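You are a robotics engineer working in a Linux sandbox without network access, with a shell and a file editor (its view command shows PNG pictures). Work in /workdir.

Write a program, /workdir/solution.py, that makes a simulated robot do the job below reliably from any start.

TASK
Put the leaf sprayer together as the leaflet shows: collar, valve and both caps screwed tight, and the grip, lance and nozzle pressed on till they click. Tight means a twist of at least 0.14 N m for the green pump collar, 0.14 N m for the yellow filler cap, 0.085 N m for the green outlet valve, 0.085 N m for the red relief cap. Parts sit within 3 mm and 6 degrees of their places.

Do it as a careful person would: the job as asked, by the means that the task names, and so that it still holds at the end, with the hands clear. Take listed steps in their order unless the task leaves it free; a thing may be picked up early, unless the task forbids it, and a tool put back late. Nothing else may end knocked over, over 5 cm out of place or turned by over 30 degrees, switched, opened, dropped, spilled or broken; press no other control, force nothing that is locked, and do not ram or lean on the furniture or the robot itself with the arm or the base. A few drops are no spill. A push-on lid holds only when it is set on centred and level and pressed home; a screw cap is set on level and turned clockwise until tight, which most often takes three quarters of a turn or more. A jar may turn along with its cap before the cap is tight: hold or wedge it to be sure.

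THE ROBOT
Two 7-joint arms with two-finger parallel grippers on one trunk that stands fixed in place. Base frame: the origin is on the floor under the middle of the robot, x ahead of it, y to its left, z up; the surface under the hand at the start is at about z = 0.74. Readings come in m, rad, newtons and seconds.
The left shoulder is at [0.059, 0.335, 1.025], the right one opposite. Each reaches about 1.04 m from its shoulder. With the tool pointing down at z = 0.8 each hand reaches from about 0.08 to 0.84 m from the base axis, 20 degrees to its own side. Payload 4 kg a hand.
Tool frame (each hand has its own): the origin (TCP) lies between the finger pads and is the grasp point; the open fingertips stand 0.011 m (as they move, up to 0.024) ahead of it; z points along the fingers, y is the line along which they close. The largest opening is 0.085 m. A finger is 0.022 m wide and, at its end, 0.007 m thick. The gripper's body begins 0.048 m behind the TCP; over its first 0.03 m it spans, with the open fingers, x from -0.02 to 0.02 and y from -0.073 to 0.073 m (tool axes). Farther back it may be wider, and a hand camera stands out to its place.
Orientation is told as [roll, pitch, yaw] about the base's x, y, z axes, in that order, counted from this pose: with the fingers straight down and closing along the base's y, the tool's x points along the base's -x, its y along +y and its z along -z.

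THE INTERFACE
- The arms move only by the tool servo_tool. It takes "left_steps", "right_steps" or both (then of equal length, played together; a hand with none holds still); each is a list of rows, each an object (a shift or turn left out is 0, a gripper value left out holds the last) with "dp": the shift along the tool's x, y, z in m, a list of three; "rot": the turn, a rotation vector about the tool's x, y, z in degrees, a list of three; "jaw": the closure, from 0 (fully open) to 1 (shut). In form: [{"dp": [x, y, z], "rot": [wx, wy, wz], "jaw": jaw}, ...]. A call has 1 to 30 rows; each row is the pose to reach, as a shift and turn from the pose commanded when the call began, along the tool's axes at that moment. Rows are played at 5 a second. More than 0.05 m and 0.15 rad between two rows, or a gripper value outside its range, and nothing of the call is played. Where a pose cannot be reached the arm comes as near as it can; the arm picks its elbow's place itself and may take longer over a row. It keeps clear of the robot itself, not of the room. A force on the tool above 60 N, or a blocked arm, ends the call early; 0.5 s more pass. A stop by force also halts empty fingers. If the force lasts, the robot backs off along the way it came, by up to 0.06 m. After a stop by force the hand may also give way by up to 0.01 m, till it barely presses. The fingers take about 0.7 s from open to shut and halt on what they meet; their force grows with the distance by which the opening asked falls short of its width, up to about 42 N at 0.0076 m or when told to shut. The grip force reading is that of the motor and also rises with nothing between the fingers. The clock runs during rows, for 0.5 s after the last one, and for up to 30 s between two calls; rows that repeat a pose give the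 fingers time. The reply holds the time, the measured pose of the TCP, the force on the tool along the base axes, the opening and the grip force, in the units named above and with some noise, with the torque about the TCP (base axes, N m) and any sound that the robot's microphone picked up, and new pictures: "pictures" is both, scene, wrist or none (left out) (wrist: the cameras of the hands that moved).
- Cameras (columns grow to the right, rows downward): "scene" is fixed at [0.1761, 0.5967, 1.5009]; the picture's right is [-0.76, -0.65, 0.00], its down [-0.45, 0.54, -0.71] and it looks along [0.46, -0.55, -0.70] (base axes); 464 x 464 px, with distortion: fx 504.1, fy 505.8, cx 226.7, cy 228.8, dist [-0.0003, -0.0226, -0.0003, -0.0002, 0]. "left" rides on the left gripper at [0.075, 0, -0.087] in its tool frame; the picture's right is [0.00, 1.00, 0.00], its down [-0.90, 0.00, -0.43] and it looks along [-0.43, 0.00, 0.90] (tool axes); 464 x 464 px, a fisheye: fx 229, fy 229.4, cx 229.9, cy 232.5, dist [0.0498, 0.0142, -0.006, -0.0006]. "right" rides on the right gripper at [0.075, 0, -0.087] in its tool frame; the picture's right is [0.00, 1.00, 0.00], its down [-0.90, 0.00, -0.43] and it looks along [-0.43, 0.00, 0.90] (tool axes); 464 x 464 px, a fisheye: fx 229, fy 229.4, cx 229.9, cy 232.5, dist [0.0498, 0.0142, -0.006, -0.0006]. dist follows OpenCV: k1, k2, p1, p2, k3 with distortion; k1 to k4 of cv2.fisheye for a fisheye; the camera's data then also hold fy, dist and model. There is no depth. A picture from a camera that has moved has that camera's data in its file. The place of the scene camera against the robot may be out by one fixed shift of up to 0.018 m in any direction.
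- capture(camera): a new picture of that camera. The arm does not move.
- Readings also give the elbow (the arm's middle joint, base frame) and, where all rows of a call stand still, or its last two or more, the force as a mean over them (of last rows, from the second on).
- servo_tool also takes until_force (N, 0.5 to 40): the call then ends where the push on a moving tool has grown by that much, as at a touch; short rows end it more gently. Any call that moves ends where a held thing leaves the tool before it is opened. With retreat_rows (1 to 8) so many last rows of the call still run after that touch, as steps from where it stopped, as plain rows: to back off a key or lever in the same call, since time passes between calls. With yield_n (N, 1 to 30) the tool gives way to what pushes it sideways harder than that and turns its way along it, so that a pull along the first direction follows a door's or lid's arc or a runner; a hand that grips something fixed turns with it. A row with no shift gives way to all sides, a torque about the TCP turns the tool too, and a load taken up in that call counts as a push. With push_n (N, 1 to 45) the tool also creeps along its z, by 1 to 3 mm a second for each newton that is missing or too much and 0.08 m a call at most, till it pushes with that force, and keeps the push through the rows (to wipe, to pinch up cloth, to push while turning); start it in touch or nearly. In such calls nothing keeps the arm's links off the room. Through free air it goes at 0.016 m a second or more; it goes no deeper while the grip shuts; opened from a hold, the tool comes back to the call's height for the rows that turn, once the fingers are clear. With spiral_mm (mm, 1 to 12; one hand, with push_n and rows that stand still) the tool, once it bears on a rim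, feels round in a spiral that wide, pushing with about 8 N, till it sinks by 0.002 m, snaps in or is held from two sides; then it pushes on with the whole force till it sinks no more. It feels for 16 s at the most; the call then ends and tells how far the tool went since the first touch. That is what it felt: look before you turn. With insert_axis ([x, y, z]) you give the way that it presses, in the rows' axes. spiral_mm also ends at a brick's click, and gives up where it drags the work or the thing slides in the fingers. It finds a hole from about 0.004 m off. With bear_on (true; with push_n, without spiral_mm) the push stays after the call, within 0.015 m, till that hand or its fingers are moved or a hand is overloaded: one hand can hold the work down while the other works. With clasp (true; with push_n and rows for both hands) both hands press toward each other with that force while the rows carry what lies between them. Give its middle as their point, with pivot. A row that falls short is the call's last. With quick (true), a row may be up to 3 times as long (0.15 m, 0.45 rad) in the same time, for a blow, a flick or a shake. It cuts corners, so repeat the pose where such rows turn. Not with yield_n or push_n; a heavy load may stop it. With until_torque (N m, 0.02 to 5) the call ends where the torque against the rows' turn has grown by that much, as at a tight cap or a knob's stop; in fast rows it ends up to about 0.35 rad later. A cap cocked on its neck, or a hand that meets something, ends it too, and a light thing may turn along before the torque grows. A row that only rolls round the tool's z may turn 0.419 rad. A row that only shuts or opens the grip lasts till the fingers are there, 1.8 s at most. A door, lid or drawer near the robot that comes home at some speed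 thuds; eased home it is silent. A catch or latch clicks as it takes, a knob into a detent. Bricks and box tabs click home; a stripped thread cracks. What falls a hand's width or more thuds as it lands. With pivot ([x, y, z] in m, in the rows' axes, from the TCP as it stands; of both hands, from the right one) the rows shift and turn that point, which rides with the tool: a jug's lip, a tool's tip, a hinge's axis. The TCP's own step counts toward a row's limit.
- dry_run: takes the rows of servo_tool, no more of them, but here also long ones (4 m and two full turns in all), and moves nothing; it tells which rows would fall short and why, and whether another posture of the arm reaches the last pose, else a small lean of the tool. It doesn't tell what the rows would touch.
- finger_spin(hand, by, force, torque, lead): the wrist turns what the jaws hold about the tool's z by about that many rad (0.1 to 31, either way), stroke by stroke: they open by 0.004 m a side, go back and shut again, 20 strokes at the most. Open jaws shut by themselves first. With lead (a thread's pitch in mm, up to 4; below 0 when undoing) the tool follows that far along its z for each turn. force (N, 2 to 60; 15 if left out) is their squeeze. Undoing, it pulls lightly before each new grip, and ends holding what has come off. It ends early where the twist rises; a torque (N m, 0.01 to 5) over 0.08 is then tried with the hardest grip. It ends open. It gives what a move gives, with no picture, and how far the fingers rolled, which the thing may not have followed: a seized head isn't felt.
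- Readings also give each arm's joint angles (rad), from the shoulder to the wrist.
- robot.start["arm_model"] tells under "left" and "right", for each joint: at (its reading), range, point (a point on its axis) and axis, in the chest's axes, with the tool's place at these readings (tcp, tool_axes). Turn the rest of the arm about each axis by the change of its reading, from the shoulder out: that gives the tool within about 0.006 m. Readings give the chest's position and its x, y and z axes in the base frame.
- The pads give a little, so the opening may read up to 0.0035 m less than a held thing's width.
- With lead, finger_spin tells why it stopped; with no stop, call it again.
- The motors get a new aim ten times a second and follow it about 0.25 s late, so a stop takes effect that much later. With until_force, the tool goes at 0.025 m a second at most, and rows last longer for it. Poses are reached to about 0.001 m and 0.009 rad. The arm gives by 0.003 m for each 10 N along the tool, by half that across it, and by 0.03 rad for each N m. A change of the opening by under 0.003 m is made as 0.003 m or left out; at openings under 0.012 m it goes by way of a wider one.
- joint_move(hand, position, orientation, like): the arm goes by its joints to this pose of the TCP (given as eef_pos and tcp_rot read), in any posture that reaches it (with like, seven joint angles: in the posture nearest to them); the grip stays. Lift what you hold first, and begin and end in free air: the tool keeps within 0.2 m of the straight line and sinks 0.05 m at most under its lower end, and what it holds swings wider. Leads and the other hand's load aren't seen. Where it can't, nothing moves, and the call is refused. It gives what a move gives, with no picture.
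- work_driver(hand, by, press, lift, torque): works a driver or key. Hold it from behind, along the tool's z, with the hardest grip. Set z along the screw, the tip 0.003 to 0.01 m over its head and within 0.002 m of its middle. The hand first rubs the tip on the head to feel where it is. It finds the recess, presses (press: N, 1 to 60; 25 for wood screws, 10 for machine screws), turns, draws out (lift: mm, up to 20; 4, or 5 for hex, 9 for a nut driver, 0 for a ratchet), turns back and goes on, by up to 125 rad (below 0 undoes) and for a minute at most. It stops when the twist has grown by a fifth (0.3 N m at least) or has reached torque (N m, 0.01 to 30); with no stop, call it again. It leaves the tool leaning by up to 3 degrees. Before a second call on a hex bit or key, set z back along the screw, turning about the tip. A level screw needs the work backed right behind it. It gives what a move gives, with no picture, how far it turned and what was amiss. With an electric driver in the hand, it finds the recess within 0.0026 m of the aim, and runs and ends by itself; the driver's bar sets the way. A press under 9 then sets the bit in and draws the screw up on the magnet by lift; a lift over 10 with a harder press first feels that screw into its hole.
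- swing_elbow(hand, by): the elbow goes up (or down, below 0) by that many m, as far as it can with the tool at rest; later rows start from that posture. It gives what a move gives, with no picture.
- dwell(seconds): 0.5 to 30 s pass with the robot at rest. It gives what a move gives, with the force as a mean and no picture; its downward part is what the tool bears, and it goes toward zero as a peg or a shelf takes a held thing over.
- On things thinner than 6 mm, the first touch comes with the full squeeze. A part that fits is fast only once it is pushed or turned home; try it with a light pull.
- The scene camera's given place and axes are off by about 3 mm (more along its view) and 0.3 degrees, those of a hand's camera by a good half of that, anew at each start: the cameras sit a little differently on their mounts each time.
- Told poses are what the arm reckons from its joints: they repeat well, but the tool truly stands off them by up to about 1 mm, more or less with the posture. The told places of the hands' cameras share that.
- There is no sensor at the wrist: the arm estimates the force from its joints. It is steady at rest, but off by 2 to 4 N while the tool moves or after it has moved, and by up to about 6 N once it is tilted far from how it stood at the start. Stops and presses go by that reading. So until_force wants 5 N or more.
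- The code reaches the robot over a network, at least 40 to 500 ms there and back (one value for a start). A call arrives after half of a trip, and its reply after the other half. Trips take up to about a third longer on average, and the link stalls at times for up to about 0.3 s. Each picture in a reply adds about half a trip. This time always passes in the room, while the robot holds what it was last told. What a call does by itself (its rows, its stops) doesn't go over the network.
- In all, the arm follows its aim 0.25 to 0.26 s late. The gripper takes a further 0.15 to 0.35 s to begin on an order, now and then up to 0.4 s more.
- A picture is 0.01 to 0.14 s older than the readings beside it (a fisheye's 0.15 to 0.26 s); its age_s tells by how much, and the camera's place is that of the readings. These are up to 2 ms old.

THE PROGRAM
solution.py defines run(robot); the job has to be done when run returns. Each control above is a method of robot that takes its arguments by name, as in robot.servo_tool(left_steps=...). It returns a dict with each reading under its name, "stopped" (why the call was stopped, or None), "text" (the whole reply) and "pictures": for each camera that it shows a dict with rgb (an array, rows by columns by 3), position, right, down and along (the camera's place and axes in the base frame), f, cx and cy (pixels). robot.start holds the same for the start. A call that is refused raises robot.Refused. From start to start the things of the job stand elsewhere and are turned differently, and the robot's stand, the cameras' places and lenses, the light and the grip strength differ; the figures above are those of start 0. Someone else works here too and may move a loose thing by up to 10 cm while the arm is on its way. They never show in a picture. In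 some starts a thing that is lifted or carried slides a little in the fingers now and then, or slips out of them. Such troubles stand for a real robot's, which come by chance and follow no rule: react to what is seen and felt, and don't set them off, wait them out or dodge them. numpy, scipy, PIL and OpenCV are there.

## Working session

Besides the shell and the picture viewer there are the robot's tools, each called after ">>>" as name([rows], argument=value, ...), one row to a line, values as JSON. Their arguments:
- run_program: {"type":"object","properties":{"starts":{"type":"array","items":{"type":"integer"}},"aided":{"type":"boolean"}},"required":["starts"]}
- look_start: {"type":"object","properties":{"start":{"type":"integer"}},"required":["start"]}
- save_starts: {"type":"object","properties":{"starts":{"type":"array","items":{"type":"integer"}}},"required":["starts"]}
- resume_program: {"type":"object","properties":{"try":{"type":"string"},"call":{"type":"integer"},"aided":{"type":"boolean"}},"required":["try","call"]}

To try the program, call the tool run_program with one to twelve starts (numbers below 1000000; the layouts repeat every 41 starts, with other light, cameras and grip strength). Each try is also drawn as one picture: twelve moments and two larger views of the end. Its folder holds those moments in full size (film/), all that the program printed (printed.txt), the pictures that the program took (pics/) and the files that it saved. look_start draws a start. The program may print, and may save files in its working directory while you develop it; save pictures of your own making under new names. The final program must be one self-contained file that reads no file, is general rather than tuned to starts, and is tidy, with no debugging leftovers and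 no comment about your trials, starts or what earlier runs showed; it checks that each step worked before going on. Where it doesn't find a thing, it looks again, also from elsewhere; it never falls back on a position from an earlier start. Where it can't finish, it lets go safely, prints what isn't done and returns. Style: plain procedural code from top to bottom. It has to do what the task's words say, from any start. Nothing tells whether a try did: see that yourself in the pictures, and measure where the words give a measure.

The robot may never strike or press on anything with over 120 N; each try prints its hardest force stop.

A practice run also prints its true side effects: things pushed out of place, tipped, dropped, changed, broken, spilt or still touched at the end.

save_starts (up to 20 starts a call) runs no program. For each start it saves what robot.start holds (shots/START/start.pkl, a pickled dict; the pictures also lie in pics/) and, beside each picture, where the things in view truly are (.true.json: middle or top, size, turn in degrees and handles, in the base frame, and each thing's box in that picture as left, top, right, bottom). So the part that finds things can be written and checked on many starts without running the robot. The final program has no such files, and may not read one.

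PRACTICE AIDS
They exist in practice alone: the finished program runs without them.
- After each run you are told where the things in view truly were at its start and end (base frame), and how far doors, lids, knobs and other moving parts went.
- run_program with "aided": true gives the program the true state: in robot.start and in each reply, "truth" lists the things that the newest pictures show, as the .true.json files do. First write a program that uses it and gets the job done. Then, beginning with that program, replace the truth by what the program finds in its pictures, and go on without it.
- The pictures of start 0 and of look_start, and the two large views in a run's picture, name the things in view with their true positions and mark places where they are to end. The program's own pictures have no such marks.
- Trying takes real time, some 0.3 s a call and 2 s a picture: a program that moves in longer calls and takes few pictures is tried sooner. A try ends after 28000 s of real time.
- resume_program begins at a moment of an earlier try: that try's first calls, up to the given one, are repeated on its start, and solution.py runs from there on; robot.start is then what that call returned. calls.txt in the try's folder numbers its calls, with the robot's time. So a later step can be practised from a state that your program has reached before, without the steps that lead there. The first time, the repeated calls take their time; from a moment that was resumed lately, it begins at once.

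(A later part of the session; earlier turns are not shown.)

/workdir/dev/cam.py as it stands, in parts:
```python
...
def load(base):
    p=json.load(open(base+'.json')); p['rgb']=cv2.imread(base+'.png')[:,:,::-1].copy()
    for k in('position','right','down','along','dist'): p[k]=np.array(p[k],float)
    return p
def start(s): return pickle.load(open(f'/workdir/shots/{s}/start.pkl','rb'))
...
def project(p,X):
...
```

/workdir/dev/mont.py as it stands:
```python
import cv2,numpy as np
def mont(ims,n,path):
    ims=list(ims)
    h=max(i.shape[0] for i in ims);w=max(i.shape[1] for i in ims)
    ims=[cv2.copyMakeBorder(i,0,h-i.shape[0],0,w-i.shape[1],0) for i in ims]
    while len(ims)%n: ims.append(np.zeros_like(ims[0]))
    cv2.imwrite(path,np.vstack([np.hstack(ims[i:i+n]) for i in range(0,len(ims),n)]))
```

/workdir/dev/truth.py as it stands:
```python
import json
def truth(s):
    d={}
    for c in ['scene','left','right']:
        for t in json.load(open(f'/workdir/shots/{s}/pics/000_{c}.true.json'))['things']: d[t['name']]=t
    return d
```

>>> run_program(starts=[2])

```text
start 2: the program ran to its end; ended at 50 s after 46 calls; force stops 0; side effects: none; picture: runs/006_start2/film.png
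truly, at the start (base frame, m): pump seal middle [0.443, 0.003, 0.744], turned 103.0 degrees; pump barrel middle [0.667, 0.485, 0.788], turned 115.0 degrees; valve ball middle [0.467, 0.293, 0.749], turned -147.0 degrees; pump plunger middle [0.72, 0.31, 0.803], turned -90.0 degrees; filler strainer middle [0.805, 0.005, 0.775], turned -177.0 degrees; dip tube middle [0.76, -0.3, 0.802], turned -90.0 degrees; nozzle filter middle [0.439, -0.08, 0.749], turned -57.0 degrees; relief poppet middle [0.515, 0.42, 0.763], turned 23.0 degrees; green pump collar middle [0.63, 0.279, 0.765], turned 20.0 degrees; black pump grip middle [0.668, 0.185, 0.763], turned 6.0 degrees; yellow filler cap middle [0.683, -0.337, 0.762], turned -58.0 degrees; green outlet valve middle [0.489, -0.176, 0.757], turned -148.0 degrees; brass lance middle [0.73, 0.39, 0.793], turned -90.0 degrees; orange nozzle middle [0.644, -0.16, 0.759], turned 155.0 degrees; red relief cap middle [0.513, -0.28, 0.763], turned -96.0 degrees; sprayer tank middle [0.66, 0.025, 0.81], turned -90.0 degrees
truly, at the end (base frame, m): pump seal middle [0.443, 0.003, 0.744], turned 103.0 degrees; pump barrel middle [0.667, 0.485, 0.788], turned 115.0 degrees; pump plunger middle [0.72, 0.31, 0.803], turned -90.0 degrees; filler strainer middle [0.805, 0.005, 0.775], turned -177.0 degrees; dip tube middle [0.76, -0.3, 0.802], turned -90.0 degrees; nozzle filter middle [0.439, -0.08, 0.749], turned -57.0 degrees; relief poppet middle [0.515, 0.42, 0.763], turned 23.0 degrees; green pump collar middle [0.63, 0.279, 0.765], turned 20.0 degrees; black pump grip middle [0.668, 0.185, 0.763], turned 6.0 degrees; yellow filler cap middle [0.683, -0.337, 0.762], turned -58.0 degrees; green outlet valve middle [0.489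, -0.176, 0.757], turned -148.0 degrees; brass lance middle [0.73, 0.39, 0.793], turned -90.0 degrees; orange nozzle middle [0.644, -0.16, 0.759], turned 155.0 degrees; red relief cap middle [0.513, -0.28, 0.763], turned -96.0 degrees; sprayer tank middle [0.66, 0.025, 0.81], turned -90.0 degrees; sprayer board middle [0.66, 0.05, 0.759], turned -90.0 degrees
19, -0.1998, 0.9878] [0.0, 0.0, 0.0] [1.0, -0.5, -1.9] [0.15, 0.08, -0.04]
[0.5019, -0.1998, 0.9878] [0.0, 0.0, 0.0] [1.0, -0.5, -1.8] [0.15, 0.08, -0.05]
{'position': array([ 0.4272, -0.1997,  1.0752]), 'right': array([1.0e-04, 1.0e+00, 1.6e-03]), 'down': array([ 9.025e-01, -8.000e-04,  4.307e-01]), 'along': array([ 0.4307,  0.0013, -0.9025]), 'f': 229.0, 'cx': 229.9, 'cy': 232.5, 'fy': 229.4, 'dist': array([ 0.0498,  0.0142, -0.006 , -0.0006]), 'model': 'fisheye', 'age_s': 0.234}
right err [-0.2 -0.4 -0.6] 0.53 None 16.6
[[-0.    1.    0.  ]
 [ 0.17  0.   -0.98]
 [-0.98  0.   -0.17]]
[[-0.   -1.    0.  ]
 [-0.26  0.   -0.97]
 [ 0.97 -0.   -0.26]]
left err [ 0.1  0.3 -0.3] 0.21 None 19.6
[[-0.   -1.    0.  ]
 [-0.17  0.   -0.98]
 [ 0.98 -0.   -0.17]]
left err [ 0.7 -0.5  1.6] 0.14 None 22.5
time: 22.5
left_eef_pos: [0.5007, 0.0868, 0.9726]
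left_tcp_rot: [-0.014, 1.396, 1.557]
left_wrist_force: [-1.3, -1.8, 2.8]
left_ft_torque: [0.26, 0.13, 0.46]
left_grip_width: 0.0851
left_grasp_force: 0.1
left_joint angles: [2.238, -1.475, 1.714, 1.899, 0.019, 0.579, 1.611]
left_elbow: [0.3288, 0.651, 1.071]
right_eef_pos: [0.4995, -0.1204, 0.9994]
right_tcp_rot: [-0.005, -0.002, 0.002]
right_wrist_force: [0.1, 0.4, -2.0]
right_ft_torque: [0.01, 0.02, -0.04]
right_grip_width: 0.0851
right_grasp_force: 0.2
right_joint angles: [0.267, 0.48, -0.284, 1.401, 0.141, 1.279, 2.581]
right_elbow: [0.2471, -0.2851, 1.399]
left joints allow a turn about the tool's z of: [2.443, -5.76]
chest position: [-0.0001, 0.0001, 1.0248]
chest axes: [[1.0, 0.0, 0.0], [0.0, 1.0, 0.0], [0.0, 0.0, 1.0]]
right err [0.4 1.2 0.8] 0.18 None 23.4
0.0851 0.1 [0.262, 0.482, -0.288, 1.396, 0.133, 1.281, 2.587] [-0.8, 0.1, -2.5] [-0.04, -0.06, -0.12]
right err [ 0.1 -0.6  0.1] 0.31 None 26.6
0.0301 0.1 [0.283, 0.478, -0.258, 1.398, 0.127, 1.283, 2.592] [-1.0, 1.1, -1.8] [-0.25, -0.09, -0.18]
right err [-1.5  0.1 -1.2] 14.32 None 31.2
0.0301 0.1 [-0.124, 1.264, -2.023, 1.4, 1.319, 2.046, 3.056] [-0.6, -0.5, -1.6] [0.13, 0.02, 0.04]
right err [-2.2  0.  -1.2] 13.8 None 33.9
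0.0851 0.1 [-0.126, 1.264, -2.023, 1.401, 1.318, 2.046, 3.061] [-0.1, -0.5, -2.1] [0.12, 0.08, 0.01]
right err [-3.3  0.7 -1.2] 103.4 None 36.3
0.0851 0.0 [-0.124, 1.264, -2.023, 1.405, 1.314, 2.046, 3.065] [1.1, 0.0, -2.4] [0.11, 0.19, -0.03]
0.1 0.0765 0.0 39.0
0.2 0.0685 0.1 40.2
0.3 0.0592 0.0 41.7
0.4 0.0512 0.0 42.7
0.5 0.0422 0.0 44.0
0.6 0.0346 0.1 45.1
0.7 0.0253 0.1 46.4
0.8 0.0173 0.0 47.6
0.9 0.009 0.1 48.9
1.0 0.0 30.5 50.2
```

```bash
cd /workdir/runs/006_start2 && head -16 printed.txt; python3 - <<'E'
import sys; sys.path.insert(0,'/workdir/dev')
from mont import *
from cam import *
import glob
fs=sorted(f for f in glob.glob('pics/*left.png') if '000_' not in f)
ims=[]
for f in [fs[0],fs[1],fs[2],fs[3]]:
    p=load(f[:-4])
    Z,X=np.meshgrid(np.arange(0.26,-0.04,-0.0005),np.arange(-0.11,0.11,0.0005),indexing='ij')
    P=np.stack([0.4995-X,-0.12+0*X,0.9995+Z],-1)
    uv=project(p,P).astype(np.float32)
    im=cv2.remap(p['rgb'],uv[...,0],uv[...,1],cv2.INTER_CUBIC)[:,:,::-1]
    im=(255*(im/255.)**0.55).astype(np.uint8).copy()
    for z in range(-40,260,20): cv2.line(im,(0,int((260-z)*2)),(440,int((260-z)*2)),(255,255,0),1); cv2.putText(im,str(z),(0,(260-z)*2),0,0.4,(0,0,255),1)
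    for x in range(-100,110,20): cv2.line(im,((x+110)*2,0),((x+110)*2,600),(255,255,0),1); cv2.putText(im,str(x),((x+110)*2,12),0,0.4,(0,0,255),1)
    ims.append(im)
mont(ims,4,'/workdir/dev/a.png')
E
```

```text
right err [-0.2 -0.1 -0.4] 0.26 None 1.4
right err [-0.3  0.4 -0.1] 0.0 None 2.3
right err [ 1.  -0.4  1.1] 0.0 None 3.1
right err [-0.5  0.7 -0.2] 0.0 None 4.0
right err [-0.1 -0.7  0. ] 0.0 None 4.9
right err [ 0.1  0.6 -0.1] 0.0 None 5.7
right err [ 0.  -0.5 -0.2] 0.0 None 6.6
right err [ 0.3 -0.2 -0.1] 0.0 None 7.5
right err [-0.2 -0.2 -0.2] 0.0 None 8.3
right err [0.  0.3 0.5] 0.0 None 9.2
right err [0.1 0.1 0. ] 0.0 None 10.0
right err [-0.1  0.  -0.3] 0.0 None 10.9
right err [-0.2  0.1 -0.2] 0.0 None 11.7
[0.5019, -0.1998, 0.9878] [0.0, 0.0, 0.0] [1.1, -0.5, -1.9] [0.15, 0.1, -0.05]
[0.5019, -0.1998, 0.9878] [0.0, 0.0, 0.0] [1.0, -0.5, -1.9] [0.15, 0.08, -0.04]
[0.5019, -0.1998, 0.9878] [0.0, 0.0, 0.0] [1.0, -0.5, -1.8] [0.15, 0.08, -0.05]
```

View /workdir/dev/a.png

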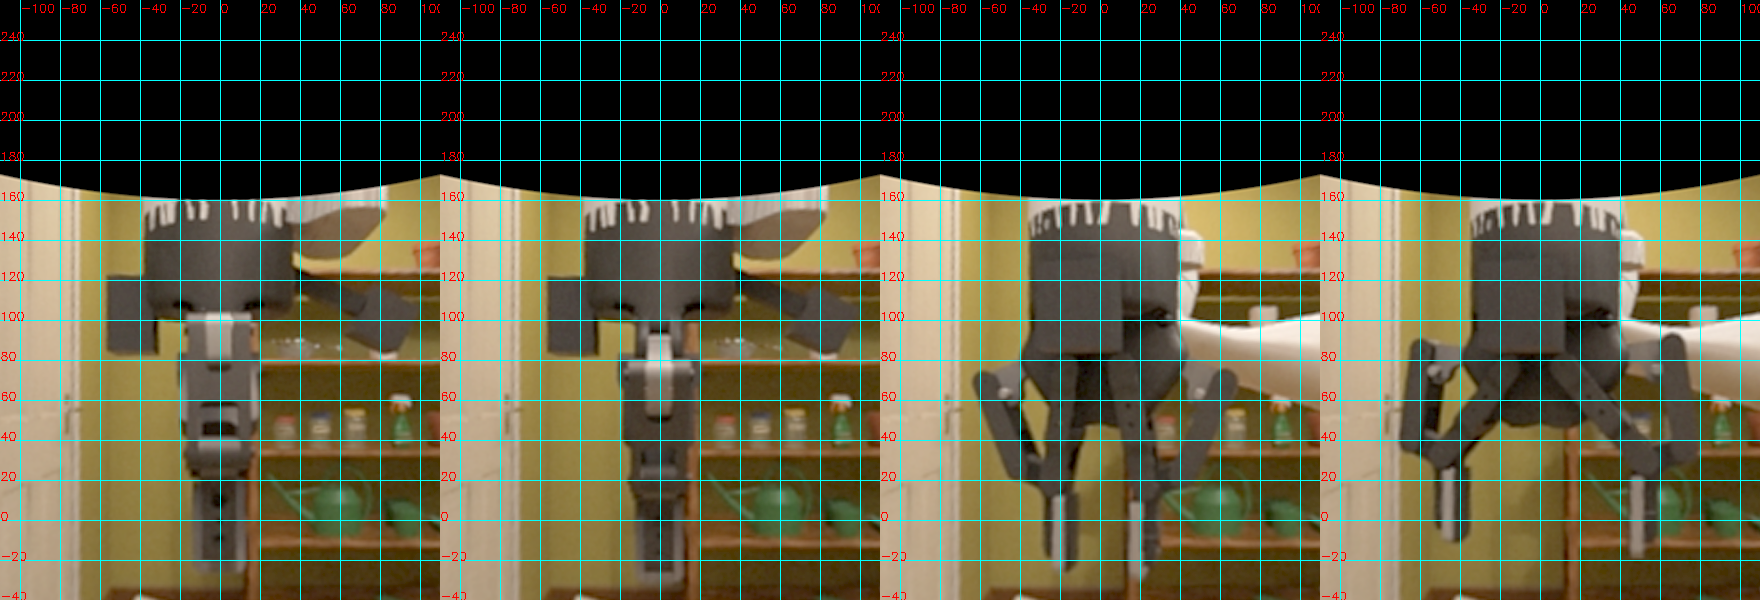

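```bash
cd /workdir
cat > dev/lib1.py <<'E'
import numpy as np, json, cv2, time
from scipy.spatial.transform import Rotation as Rot
R0=np.diag([-1.,1.,-1.])
CAM=np.array([0.075,0,-0.087])
def rpy(r,p,y): return Rot.from_euler('xyz',[r,p,y],degrees=True).as_matrix()@R0
def rot(ax,a): return Rot.from_euler(ax,a,degrees=True).as_matrix()
S={}
def note(r): S['r']=r; return r
def meas(h,r=None):
    r=r or S['r']
    return np.array(r[h+'_eef_pos']),Rot.from_euler('xyz',r[h+'_tcp_rot']).as_matrix()@R0
def init(robot):
    S['robot']=robot
    if 'left_eef_pos' in robot.start: note(robot.start)
    else: note(robot.dwell(seconds=0.5))
    for h in('left','right'): S[h]=meas(h)
def tip(w): return 0.011+np.sqrt(0.0575**2-(0.037-(0.085-w)/2)**2)-0.044
def jaw(w): return float(np.clip(1-w/0.0852,0,1))
def go(h,*poses,w=None,step=0.04,astep=8,hold=0,quiet=True,**kw):
    path=[]; p0,Q0=S[h]
    for p,R in poses:
        p=np.array(p,float); v=Rot.from_matrix(Q0.T@R).as_rotvec()
        n=max(1,int(np.ceil(max(np.linalg.norm(p-p0)/step,np.degrees(np.linalg.norm(v))/astep)-1e-6)))
        path+=[(p0+(p-p0)*k/n,Q0@Rot.from_rotvec(v*k/n).as_matrix()) for k in range(1,n+1)]
        p0,Q0=p,R
    path+=[path[-1]]*hold
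    while path:
        part,path=path[:30],path[30:]; p0,Q0=S[h]
        rows=[{'dp':(Q0.T@(p-p0)).tolist(),'rot':Rot.from_matrix(Q0.T@R).as_rotvec(degrees=True).tolist()} for p,R in part]
        if w is not None:
            for r in rows: r['jaw']=jaw(w)
        r=note(S['robot'].servo_tool(**{h+'_steps':rows},**kw)); S[h]=part[-1]
        q,Q=meas(h); e=q-S[h][0]; a=np.degrees(Rot.from_matrix(Q.T@S[h][1]).magnitude())
        bad=r['stopped'] or np.linalg.norm(e)>0.002 or a>1.5
        if bad or not quiet: print(h,'t',r['time'],'err',(e*1000).round(1),round(a,2),'F',r[h+'_wrist_force'],'T',r[h+'_ft_torque'],'w',r[h+'_grip_width'],r['stopped'],extra(r))
        if r['stopped'] or np.linalg.norm(e)>0.004 or a>3: S[h]=(q,Q); break
    return r
def extra(r):
    return {k:v for k,v in r.items() if not(k.startswith('left_') or k.startswith('right_') or k.startswith('chest') or k in('text','time','stopped','pictures','truth','arm_model') or 'joints allow' in k)}
def grip(h,w):
    r=note(S['robot'].servo_tool(**{h+'_steps':[{'jaw':jaw(w)}]})); return r[h+'_grip_width'],r[h+'_grasp_force']
def snap(h,tag=''):
    r=S['robot'].capture(camera=h); p=r['pictures'][h]
    S['n']=S.get('n',0)+1
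    import pickle
    pickle.dump(dict(pic=p,tag=tag,cam=h,r={k:v for k,v in S['r'].items() if k!='pictures'},truth=r.get('truth')),open(f"s{S['n']:03d}_{tag}.pkl",'wb'))
    return p,{t['name']:t for t in r.get('truth',[])}
E
cat dev/lib1.py > solution.py; cat >> solution.py <<'E'
def run(robot):
    init(robot)
    T={t['name']:t for t in robot.start['truth']}
    # name, width, depth of tip below top, yaw
    jobs={'left':[('pump barrel',.042,.008,0),('pump plunger',.007,.02,0),('brass lance',.014,.008,0),('green pump collar',.054,.012,90),('black pump grip',.04,.010,90),('relief poppet',.019,.007,90),('pump seal',.043,.006,90)],
          'right':[('filler strainer',.05,.007,0),('dip tube',.019,.007,0),('yellow filler cap',.059,.012,0),('red relief cap',.03,.012,-90),('nozzle filter',.016,.007,-90),('orange nozzle',.024,.014,0),('green outlet valve',.03,.028,None)]}
    for h,o,sg in(('left','right',1),('right','left',-1)):
        Rh=rpy(0,0,90*sg); Rv=rot('x',90*sg)@rpy(0,0,-90*sg)
        show=np.array([0.5,0.06*sg,1.08])
        go(h,([0.5,0.33*sg,1.08],Rh)); go(o,([0.5,-0.25*sg,1.08],rpy(0,0,-90*sg)),(show+[0,-0.2*sg,-0.01]-Rv@CAM,Rv))
        for n,w,dep,yaw in jobs[h]:
            t=T[n]; c=np.array(t['centre']); top=t['foot_top_z'][1]
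            p=np.array([c[0],c[1],top-dep+tip(w)])
            if yaw is None: yaw=-60; p[2]=0.744+tip(w); print(t); continue
            if n=='orange nozzle': p[0]+=0.007
            R=rpy(0,0,yaw)
            go(h,([p[0],p[1],1.0],R),(p+[0,0,.03],R),w=min(.085,w+.016)); go(h,(p,R),step=0.015)
            print(n,grip(h,0))
            go(h,([p[0],p[1],1.0],R),(show+[0,0.1*sg,0],Rh),(show,Rh))
            L=t['size'][2]; zb=tip(w)-dep+L
            nm=n.replace(' ','-')
            for k,(dz,dist) in enumerate([(zb-L/2,0.065+L*0.3),(zb,0.06+w/2)]):
                go(o,(show+[0,-dist*sg,-dz]-Rv@CAM,Rv),hold=1); snap(o,f'{nm}_side{k}')
            snap(h,f'{nm}_own')
            go(o,(show+[0,-(zb+0.075)*sg,0]-Rv@CAM,Rv))
            go(h,(show,rot('x',-55*sg)@Rh),hold=1); snap(o,f'{nm}_obl')
            go(h,(show,rot('x',-90*sg)@Rh),hold=1); snap(o,f'{nm}_bot')
            go(o,(show+[0,-0.2*sg,-0.01]-Rv@CAM,Rv))
            go(h,(show+[0,0.1*sg,0],Rh),([p[0],p[1],1.0],R),(p+[0,0,.04],R)); go(h,(p+[0,0,.0005],R),step=0.01)
            grip(h,min(.085,w+.016)); go(h,([p[0],p[1],1.0],R))
        go(o,([0.5,-0.25*sg,1.08],rpy(0,0,-90*sg)))
        grip(h,0.085)
E
cd dev; python3 - <<'E'
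from truth import truth
for s in (11,12,28,40):
    print(s,[(n,t['centre'],t['tilt']) for n,t in truth(s).items()])
E
```

```text
11 [('pump seal', [0.37, 0.019, 0.744], 0), ('pump barrel', [0.723, 0.495, 0.788], 0), ('valve ball', [0.436, 0.317, 0.749], 0), ('pump plunger', [0.67, 0.31, 0.803], 0), ('filler strainer', [0.712, -0.201, 0.775], 0), ('dip tube', [0.71, -0.3, 0.802], 0), ('nozzle filter', [0.48, -0.242, 0.758], 0), ('relief poppet', [0.382, 0.255, 0.754], 0), ('green pump collar', [0.589, 0.457, 0.764], 19), ('black pump grip', [0.735, 0.102, 0.763], 0), ('yellow filler cap', [0.695, -0.397, 0.754], 0), ('green outlet valve', [0.486, -0.149, 0.762], 95), ('brass lance', [0.68, 0.39, 0.793], 0), ('orange nozzle', [0.578, -0.16, 0.766], 0), ('red relief cap', [0.386, -0.103, 0.754], 0), ('sprayer tank', [0.61, 0.025, 0.81], 0)]
12 [('pump seal', [0.515, 0.042, 0.753], 0), ('pump barrel', [0.65, 0.289, 0.797], 0), ('valve ball', [0.587, 0.274, 0.758], 0), ('pump plunger', [0.72, 0.16, 0.803], 0), ('filler strainer', [0.869, -0.268, 0.763], 83), ('dip tube', [0.76, -0.45, 0.802], 0), ('nozzle filter', [0.446, -0.237, 0.749], 0), ('relief poppet', [0.592, 0.163, 0.763], 0), ('green pump collar', [0.645, 0.057, 0.765], 0), ('black pump grip', [0.792, 0.224, 0.763], 0), ('yellow filler cap', [0.636, -0.382, 0.762], 0), ('green outlet valve', [0.461, -0.417, 0.753], 94), ('brass lance', [0.73, 0.24, 0.793], 0), ('orange nozzle', [0.628, -0.31, 0.766], 0), ('red relief cap', [0.544, -0.451, 0.763], 0), ('sprayer tank', [0.66, -0.125, 0.81], 0)]
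28 [('pump seal', [0.545, -0.049, 0.753], 0), ('pump barrel', [0.666, 0.225, 0.797], 0), ('valve ball', [0.546, 0.221, 0.758], 0), ('pump plunger', [0.72, 0.16, 0.803], 0), ('filler strainer', [0.861, -0.339, 0.766], 0), ('dip tube', [0.76, -0.45, 0.802], 0), ('nozzle filter', [0.578, -0.308, 0.758], 0), ('relief poppet', [0.436, 0.106, 0.754], 0), ('green pump collar', [0.783, 0.272, 0.765], 0), ('black pump grip', [0.64, 0.155, 0.763], 0), ('yellow filler cap', [0.636, -0.461, 0.762], 0), ('green outlet valve', [0.488, -0.324, 0.753], 94), ('brass lance', [0.73, 0.24, 0.793], 0), ('orange nozzle', [0.628, -0.31, 0.766], 0), ('red relief cap', [0.56, -0.423, 0.763], 0), ('sprayer tank', [0.66, -0.125, 0.81], 0)]
40 [('pump seal', [0.445, 0.065, 0.744], 0), ('pump barrel', [0.781, 0.35, 0.797], 0), ('valve ball', [0.489, 0.31, 0.749], 0), ('pump plunger', [0.72, 0.26, 0.803], 0), ('filler strainer', [0.835, -0.145, 0.766], 0), ('dip tube', [0.76, -0.35, 0.802], 0), ('nozzle filter', [0.561, -0.323, 0.758], 0), ('relief poppet', [0.538, 0.242, 0.763], 0), ('green pump collar', [0.629, 0.293, 0.765], 0), ('black pump grip', [0.776, 0.267, 0.763], 0), ('yellow filler cap', [0.664, -0.272, 0.762], 0), ('green outlet valve', [0.493, -0.309, 0.755], 94), ('brass lance', [0.73, 0.34, 0.793], 0), ('orange nozzle', [0.628, -0.21, 0.766], 0), ('red relief cap', [0.603, -0.385, 0.763], 0), ('sprayer tank', [0.66, -0.025, 0.81], 0)]
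```

```bash
cd /workdir && sed -i "s/('black pump grip',.04,.010,90)/('black pump grip',.04,.010,0)/" solution.py
```

```text
(no output)
```

>>> run_program(starts=[40], aided=true)

```text
start 40: the program ran to its end; ended at 451 s after 255 calls; force stops 0; side effects: none; picture: runs/007_start40/film.png
truly, at the start (base frame, m): pump seal middle [0.445, 0.065, 0.744], turned -63.0 degrees; pump barrel middle [0.781, 0.35, 0.797], turned -106.0 degrees; valve ball middle [0.489, 0.31, 0.749], turned 135.0 degrees; pump plunger middle [0.72, 0.26, 0.803], turned -90.0 degrees; filler strainer middle [0.835, -0.145, 0.766], turned 130.0 degrees; dip tube middle [0.76, -0.35, 0.802], turned -90.0 degrees; nozzle filter middle [0.561, -0.323, 0.758], turned -21.0 degrees; relief poppet middle [0.538, 0.242, 0.763], turned 163.0 degrees; green pump collar middle [0.629, 0.293, 0.765], turned -168.0 degrees; black pump grip middle [0.776, 0.267, 0.763], turned -24.0 degrees; yellow filler cap middle [0.664, -0.272, 0.762], turned 160.0 degrees; green outlet valve middle [0.493, -0.309, 0.755], turned -147.0 degrees; brass lance middle [0.73, 0.34, 0.793], turned -90.0 degrees; orange nozzle middle [0.628, -0.21, 0.766], turned -90.0 degrees; red relief cap middle [0.603, -0.385, 0.763], turned 164.0 degrees; sprayer tank middle [0.66, -0.025, 0.81], turned -90.0 degrees
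truly, at the end (base frame, m): pump seal middle [0.445, 0.065, 0.744], turned -61.0 degrees; pump barrel middle [0.762, 0.319, 0.767], turned 140.0 degrees; valve ball middle [0.489, 0.31, 0.749], turned 135.0 degrees; pump plunger middle [0.719, 0.26, 0.803], turned -103.0 degrees; filler strainer middle [0.835, -0.145, 0.766], turned 130.0 degrees; dip tube middle [0.811, -0.345, 0.753], turned -115.0 degrees; nozzle filter middle [0.561, -0.322, 0.758], turned -21.0 degrees; relief poppet middle [0.538, 0.242, 0.763], turned 163.0 degrees; green pump collar middle [0.629, 0.294, 0.765], turned -169.0 degrees; black pump grip middle [0.793, 0.259, 0.765], turned -9.0 degrees; yellow filler cap middle [0.665, -0.272, 0.762], turned 166.0 degrees; green outlet valve middle [0.493, -0.309, 0.755], turned -147.0 degrees; brass lance middle [0.729, 0.34, 0.793], turned -71.0 degrees; orange nozzle middle [0.628, -0.21, 0.766], turned -90.0 degrees; red relief cap middle [0.603, -0.385, 0.763], turned 165.0 degrees; sprayer tank middle [0.66, -0.025, 0.81], turned -90.0 degrees
.0] T [0.18, 0.07, -0.11] w 0.0 None {'right hand out of reach, approached as far as the arm can': 'row 20 (row 20: joint 4 at its end (1 is at the shoulder); short by 0.024 m and 0.105 rad)'}
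right t 277.5 err [-117.3   -6.2  190.8] 31.0 F [-0.5, 1.2, -0.9] T [-0.08, -0.07, -0.06] w 0.0 None {'right hand out of reach, approached as far as the arm can': 'row 5 (row 5: joint 4 at its end (1 is at the shoulder); short by 0.01 m and 0.017 rad)'}
right t 280.1 err [-115.4   -5.5   -2.7] 30.49 F [-2.0, 0.8, -0.4] T [-0.02, -0.25, -0.03] w 0.0659 None {'right hand out of reach, approached as far as the arm can': 'row 1 (row 1: joint 4 at its end (1 is at the shoulder); short by 0.028 m and 0.122 rad)'}
right t 282.8 err [-22.4  98.4  95.6] 14.91 F [1.5, -0.6, -0.4] T [0.12, 0.19, 0.0] w 0.0353 None {'right hand out of reach, approached as far as the arm can': 'row 4 (row 4: joint 4 at its end (1 is at the shoulder); short by 0.034 m and 0.087 rad)'}
dip tube (0.0189, 37.5)
right t 288.7 err [ 259.6 -289.  -149.6] 89.71 F [0.4, -0.4, -1.2] T [0.09, 0.03, -0.23] w 0.0189 None {'right hand out of reach, approached as far as the arm can': 'row 2 (row 2: joint 7 at its end (1 is at the shoulder); short by 0.006 m and 0.0 rad)'}
left t 292.4 err [0.1 1.3 1.9] 0.3 F [4.2, 0.8, 1.4] T [0.15, 0.05, -0.64] w 0.0848 None {}
right t 307.4 err [-24.2  17.3  94.1] 8.02 F [-1.5, 2.5, 1.4] T [-0.47, -0.26, -0.04] w 0.0189 None {'right hand out of reach, approached as far as the arm can': 'row 23 (row 23: joint 4 at its end (1 is at the shoulder); short by 0.003 m and 0.017 rad)'}
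right t 310.8 err [ 3.3 -0.8 26.8] 1.92 F [3.7, 0.9, 30.2] T [-0.15, -0.13, -0.06] w 0.0191 None {}
right t 315.7 err [ -1.8  -0.1 -77.2] 0.75 F [-0.1, 1.3, -1.6] T [-0.15, -0.03, -0.11] w 0.0349 None {'right hand out of reach, approached as far as the arm can': 'row 2 (row 2: joint 7 at its end (1 is at the shoulder); short by 0.017 m and 0.017 rad)'}
yellow filler cap (0.0588, 37.2)
left t 328.5 err [-0.3  1.5  1.9] 0.39 F [4.8, 2.3, 2.5] T [0.35, 0.07, -0.67] w 0.0848 None {}
left t 331.1 err [-0.3  1.3  1.9] 0.25 F [4.4, 0.5, 2.3] T [0.42, 0.0, -0.66] w 0.0848 None {}
red relief cap (0.0288, 38.0)
left t 361.6 err [-0.7  0.6  2. ] 0.39 F [3.2, 1.3, 1.1] T [0.26, 0.07, -0.58] w 0.0848 None {}
nozzle filter (0.0147, 37.6)
orange nozzle (0.0239, 37.9)
{'name': 'green outlet valve', 'centre': [0.493, -0.309, 0.755], 'size': [0.03, 0.035, 0.059], 'yaw': -147.0, 'tilt': 94, 'foot_top_z': [0.734, 0.776]}
```

```bash
cd /workdir/runs/007_start40 && cut -c1-260 printed.txt | head -32; cat > /workdir/dev/prof.py <<'E'
import sys,pickle,glob; sys.path.insert(0,'/workdir/dev')
from mont import *
from cam import *
from lib1 import meas
def side(f,z0,z1,hw,res=0.0001,gam=0.7):
    d=pickle.load(open(f,'rb')); p=d['pic']; h='left' if d['cam']=='right' else 'right'
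    t,R=meas(h,d['r'])
    Z,Y=np.meshgrid(np.arange(z0,z1,res),np.arange(-hw,hw,res),indexing='ij')
    P=t+Z[...,None]*R[:,2]+Y[...,None]*R[:,1]
    uv=project(p,P).astype(np.float32)
    im=cv2.remap(p['rgb'],uv[...,0],uv[...,1],cv2.INTER_CUBIC)[:,:,::-1]
    im=(255*(im/255.)**gam).astype(np.uint8).copy()
    for z in range(int(np.ceil(z0*1000)),int(z1*1000)):
        v=int(round((z/1000-z0)/res)); cv2.line(im,(0,v),(14 if z%5==0 else 6,v),(255,255,0),1)
        if z%10==0: cv2.putText(im,str(z),(15,v+4),0,0.45,(255,0,255),1)
    for y in range(int(np.ceil(-hw*1000)),int(hw*1000)):
        u=int(round((y/1000+hw)/res)); cv2.line(im,(u,0),(u,14 if y%5==0 else 6),(255,255,0),1)
    return im
E
python3 - <<'E'
import sys; sys.path.insert(0,'/workdir/dev')
from prof import *
ims=[side(glob.glob(f's*_{n}_side0.pkl')[0],0.0,0.125,0.024) for n in('pump-barrel','pump-plunger','brass-lance','dip-tube')]
mont(ims,4,'/workdir/dev/a.png')
E
```

```text
left t 12.0 err [-47.6  -3.6 123.6] 15.13 F [1.1, 2.4, 1.1] T [-0.3, 0.19, -0.14] w 0.0584 None {'left hand out of reach, approached as far as the arm can': 'row 11 (row 11: joint 4 at its end (1 is at the shoulder); short by 0.025 m and 0.14 rad)'}
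left t 17.5 err [-2.1 -0.3 -0.7] 0.4 F [2.8, -1.7, 0.1] T [0.26, 0.61, -0.06] w 0.0584 None {}
pump barrel (0.0403, 37.8)
left t 20.4 err [ 278.6  290.2 -221.4] 90.17 F [2.4, 0.2, 0.2] T [-0.01, 0.48, -0.15] w 0.0403 None {'left hand out of reach, approached as far as the arm can': 'row 1 (row 1: joint 7 at its end (1 is at the shoulder); short by 0.036 m and 0.0 rad)'}
left t 37.9 err [-48.3 -31.5 113.7] 15.42 F [-0.7, -0.6, 0.3] T [0.11, -0.03, 0.03] w 0.0403 None {'left hand out of reach, approached as far as the arm can': 'row 23 (row 23: joint 4 at its end (1 is at the shoulder); short by 0.03 m and 0.14 rad)'}
left t 40.4 err [-20.8 -13.4  65.6] 6.19 F [0.0, 3.2, 1.3] T [-0.47, 0.15, -0.03] w 0.0256 stopped in row 10 (left hand): the held thing left the tool; the commanded pose is now the measured one {'stopped in row 10 (left hand)': 'the held thing left the tool; 
left t 43.2 err [-19.4 -12.2 -67.8] 5.68 F [1.7, -0.6, -0.1] T [0.15, 0.14, -0.28] w 0.058 None {'left hand out of reach, approached as far as the arm can': 'row 1 (row 1: joint 4, 7 at its end (1 is at the shoulder); short by 0.032 m and 0.052 rad)'}
pump plunger (0.008, 38.3)
left t 70.1 err [0.7 0.  9.6] 0.53 F [1.3, 0.6, 13.2] T [-0.07, 0.49, -0.18] w 0.008 None {}
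left t 73.2 err [ 0.   0.5 -9.4] 0.52 F [1.3, 0.8, -0.7] T [-0.08, 0.31, -0.12] w 0.0229 None {}
brass lance (0.016, 37.9)
green pump collar (0.0531, 37.4)
left t 137.5 err [-38.3   7.1 178.7] 22.41 F [1.5, -0.5, 0.6] T [0.18, 0.29, -0.12] w 0.0561 None {'left hand out of reach, approached as far as the arm can': 'row 10 (row 10: joint 4 at its end (1 is at the shoulder); short by 0.014 m and 0.14 rad)'}
left t 141.1 err [2.3 1.2 6.5] 0.84 F [3.1, 1.0, 7.3] T [0.39, 0.42, -0.11] w 0.0567 None {}
black pump grip (0.0176, 37.6)
left t 147.0 err [ 274.3  206.9 -199.6] 89.89 F [-0.1, 0.6, 0.3] T [0.06, 0.04, -0.1] w 0.0151 None {'left hand out of reach, approached as far as the arm can': 'row 3 (row 3: joint 4, 7 at its end (1 is at the shoulder); short by 0.012 m and 0.0 rad)'}
left t 164.2 err [-46.9 -16.3 182.5] 15.02 F [2.2, 0.6, 0.3] T [-0.03, 0.33, -0.12] w 0.0151 None {'left hand out of reach, approached as far as the arm can': 'row 23 (row 23: joint 4 at its end (1 is at the shoulder); short by 0.027 m and 0.122 rad)'}
left t 169.4 err [ 0.1 -1.1 11.8] 0.31 F [-6.6, 0.7, 19.3] T [-0.02, 0.11, -0.06] w 0.0151 None {}
left t 175.1 err [  -2.9    0.6 -111.7] 0.54 F [1.3, -0.7, -0.8] T [0.24, 0.23, -0.2] w 0.0561 None {'left hand out of reach, approached as far as the arm can': 'row 3 (row 3: joint 4, 7 at its end (1 is at the shoulder); short by 0.02 m and 0.017 rad)'}
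relief poppet (0.0189, 37.8)
left t 191.8 err [0.1 2.  1.1] 0.2 F [2.8, 1.6, 1.0] T [-0.12, 0.3, -0.25] w 0.0189 None {}
left t 193.9 err [-0.4  1.8  1.2] 0.36 F [4.2, 1.2, 2.5] T [0.54, 0.08, -0.62] w 0.0189 None {}
pump seal (0.0199, 38.3)
left t 231.4 err [ 0.3 -0.4  2. ] 0.26 F [0.4, 0.6, 3.4] T [0.06, 0.07, 0.01] w 0.0199 None {}
right t 248.7 err [-120.5  -67.2  192.3] 32.32 F [0.8, 1.7, 0.5] T [-0.27, -0.01, -0.13] w 0.0664 None {'right hand out of reach, approached as far as the arm can': 'row 8 (row 8: joint 4 at its end (1 is at the shoulder); short by 0.01 m and 0.035 rad)'}
right t 253.9 err [-102.7  -55.9  184.1] 27.22 F [-0.5, 0.0, 0.6] T [0.14, -0.17, -0.1] w 0.0664 None {'right hand out of reach, approached as far as the arm can': 'row 4 (row 4: joint 4 at its end (1 is at the shoulder); short by 0.015 m and 0.035 rad)'}
filler strainer (0.0, 30.6)
right t 256.8 err [ 233.  -140.6  -89.7] 63.71 F [-0.1, 0.7, -0.3] T [0.03, -0.12, -0.12] w 0.0 None {'right hand out of reach, approached as far as the arm can': 'row 1 (row 1: joint 4 at its end (1 is at the shoulder); short by 0.028 m and 0.105 rad)'}
right t 273.9 err [-134.7   -6.3  185.4] 36.39 F [0.1, -1.4, -2.0] T [0.18, 0.07, -0.11] w 0.0 None {'right hand out of reach, approached as far as the arm can': 'row 20 (row 20: joint 4 at its end (1 is at the shoulder); short by 0.024 m and 0.105 rad)'}
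right t 277.5 err [-117.3   -6.2  190.8] 31.0 F [-0.5, 1.2, -0.9] T [-0.08, -0.07, -0.06] w 0.0 None {'right hand out of reach, approached as far as the arm can': 'row 5 (row 5: joint 4 at its end (1 is at the shoulder); short by 0.01 m and 0.017 rad)'}
right t 280.1 err [-115.4   -5.5   -2.7] 30.49 F [-2.0, 0.8, -0.4] T [-0.02, -0.25, -0.03] w 0.0659 None {'right hand out of reach, approached as far as the arm can': 'row 1 (row 1: joint 4 at its end (1 is at the shoulder); short by 0.028 m and 0.122 rad)'}
right t 282.8 err [-22.4  98.4  95.6] 14.91 F [1.5, -0.6, -0.4] T [0.12, 0.19, 0.0] w 0.0353 None {'right hand out of reach, approached as far as the arm can': 'row 4 (row 4: joint 4 at its end (1 is at the shoulder); short by 0.034 m and 0.087 rad)'}
```

View /workdir/dev/a.png

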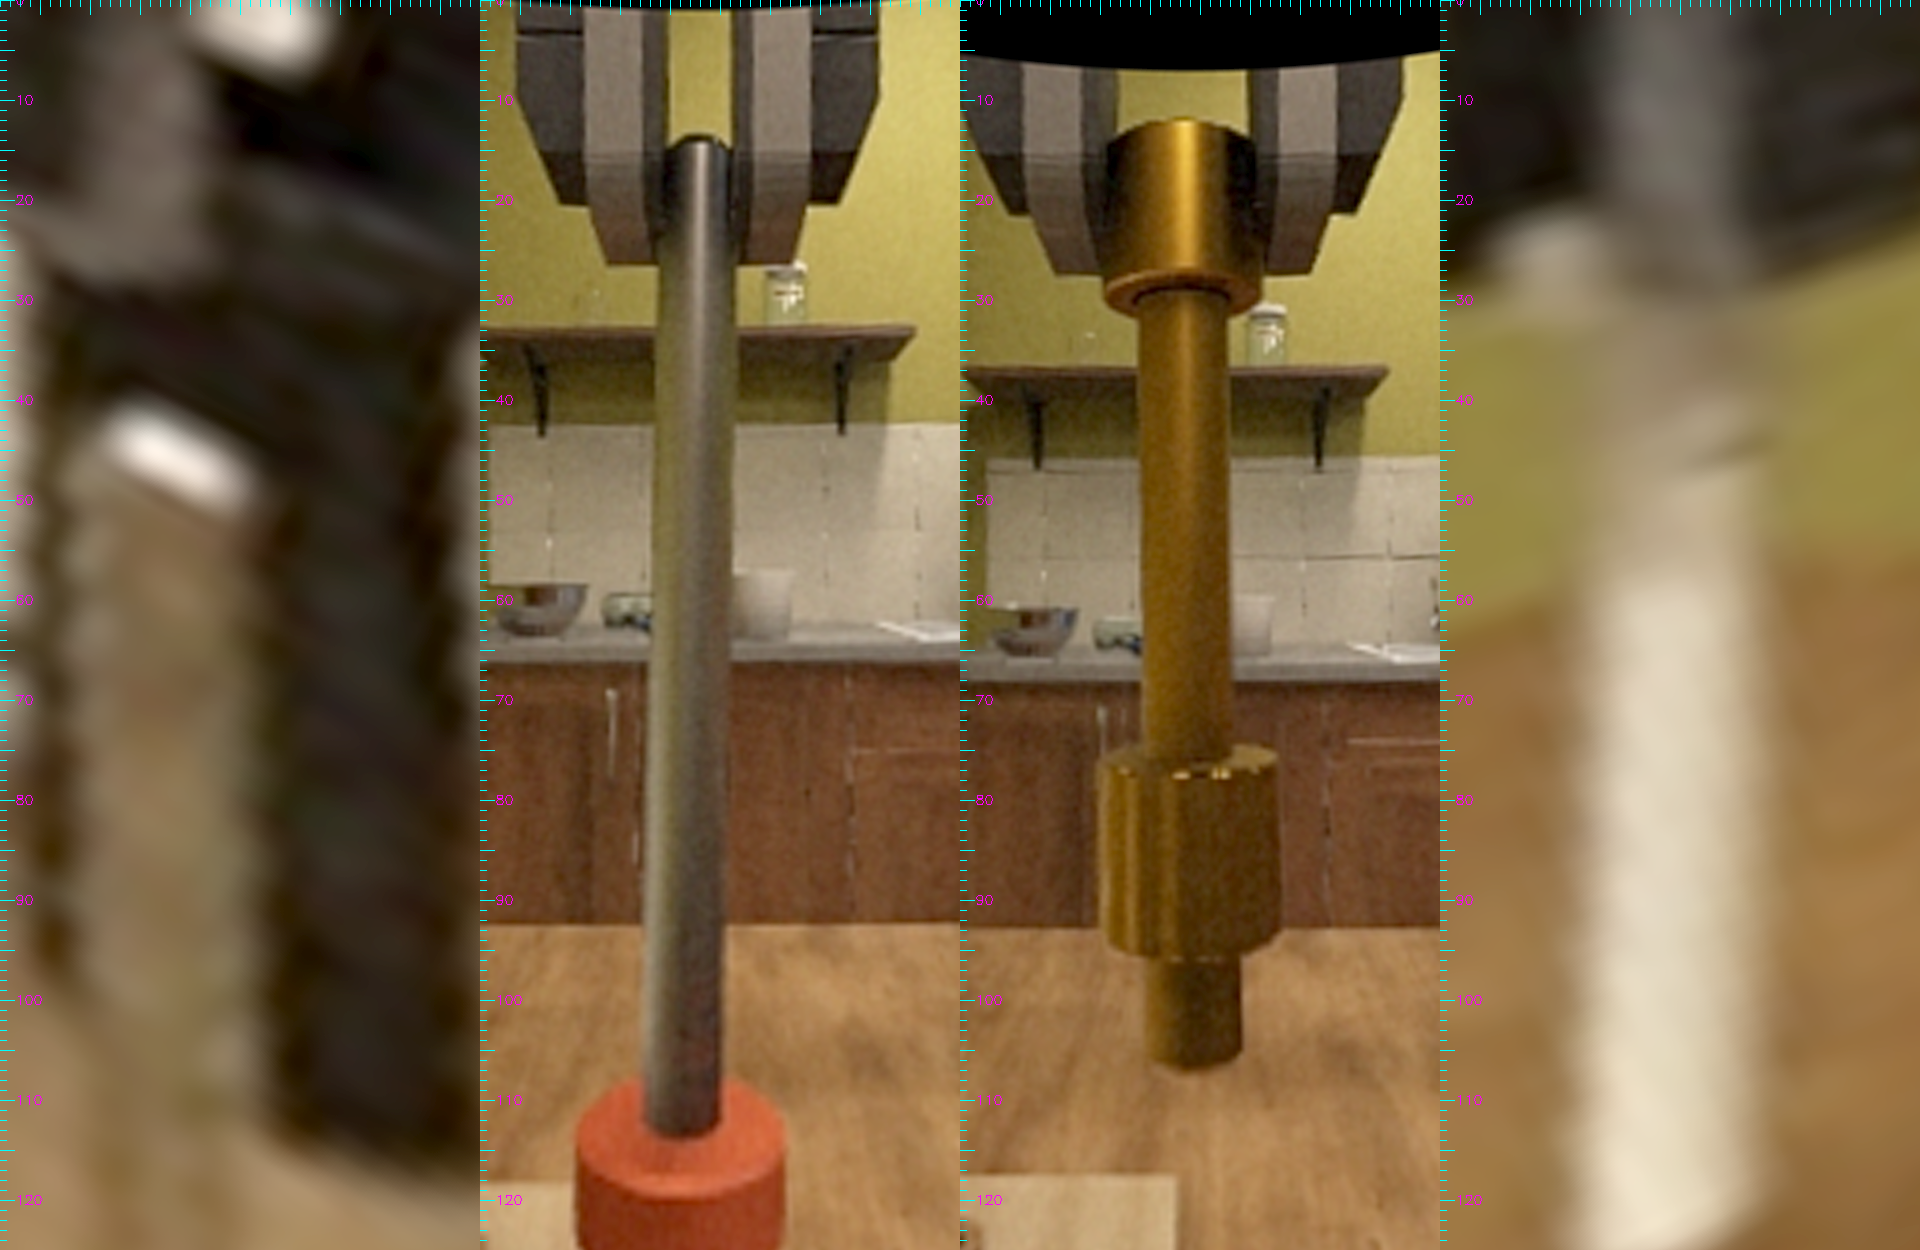

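```bash
cd /workdir/runs/007_start40 && python3 - <<'E'
import sys; sys.path.insert(0,'/workdir/dev')
from prof import *
g=lambda n,k:glob.glob(f's*_{n}_{k}.pkl')[0]
ims=[side(g(n,'side0'),0.0,0.05,0.032) for n in('green-pump-collar','yellow-filler-cap','red-relief-cap')]
ims+=[side(g(n,'side0'),0.005,0.055,0.032) for n in('relief-poppet','nozzle-filter','orange-nozzle')]
mont(ims,3,'/workdir/dev/a.png')
def bot(f,z,hw,res=0.00012):
    d=pickle.load(open(f,'rb')); p=d['pic']; h='left' if d['cam']=='right' else 'right'
    t,R=meas(h,d['r'])
    X,Y=np.meshgrid(np.arange(-hw,hw,res),np.arange(-hw,hw,res),indexing='ij')
    uv=project(p,t+z*R[:,2]+X[...,None]*R[:,0]+Y[...,None]*R[:,1]).astype(np.float32)
    im=cv2.remap(p['rgb'],uv[...,0],uv[...,1],cv2.INTER_CUBIC)[:,:,::-1]
    im=(255*(im/255.)**0.6).astype(np.uint8).copy()
    for y in range(int(np.ceil(-hw*1000)),int(hw*1000)):
        u=int(round((y/1000+hw)/res)); cv2.line(im,(u,0),(u,14 if y%5==0 else 6),(255,255,0),1)
    return im
ims=[bot(g(n,'bot'),z,hw,hw/240) for n,z,hw in(('green-pump-collar',.0415,.032),('yellow-filler-cap',.0345,.032),('red-relief-cap',.04,.02),('orange-nozzle',.044,.024))]
for n in('green-pump-collar','yellow-filler-cap','red-relief-cap','orange-nozzle'):
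    d=pickle.load(open(g(n,'obl'),'rb'));p=d['pic'];t,R=meas('left' if d['cam']=='right' else 'right',d['r'])
    u,v=project(p,t+0.035*R[:,2]).astype(int)
    im=p['rgb'][max(0,v-80):v+80,u-80:u+80,::-1]; ims.append(cv2.resize((255*(im/255.)**0.6).astype(np.uint8),None,fx=3,fy=3,interpolation=cv2.INTER_CUBIC))
mont(ims,4,'/workdir/dev/b.png')
E
```

```text
(no output)
```

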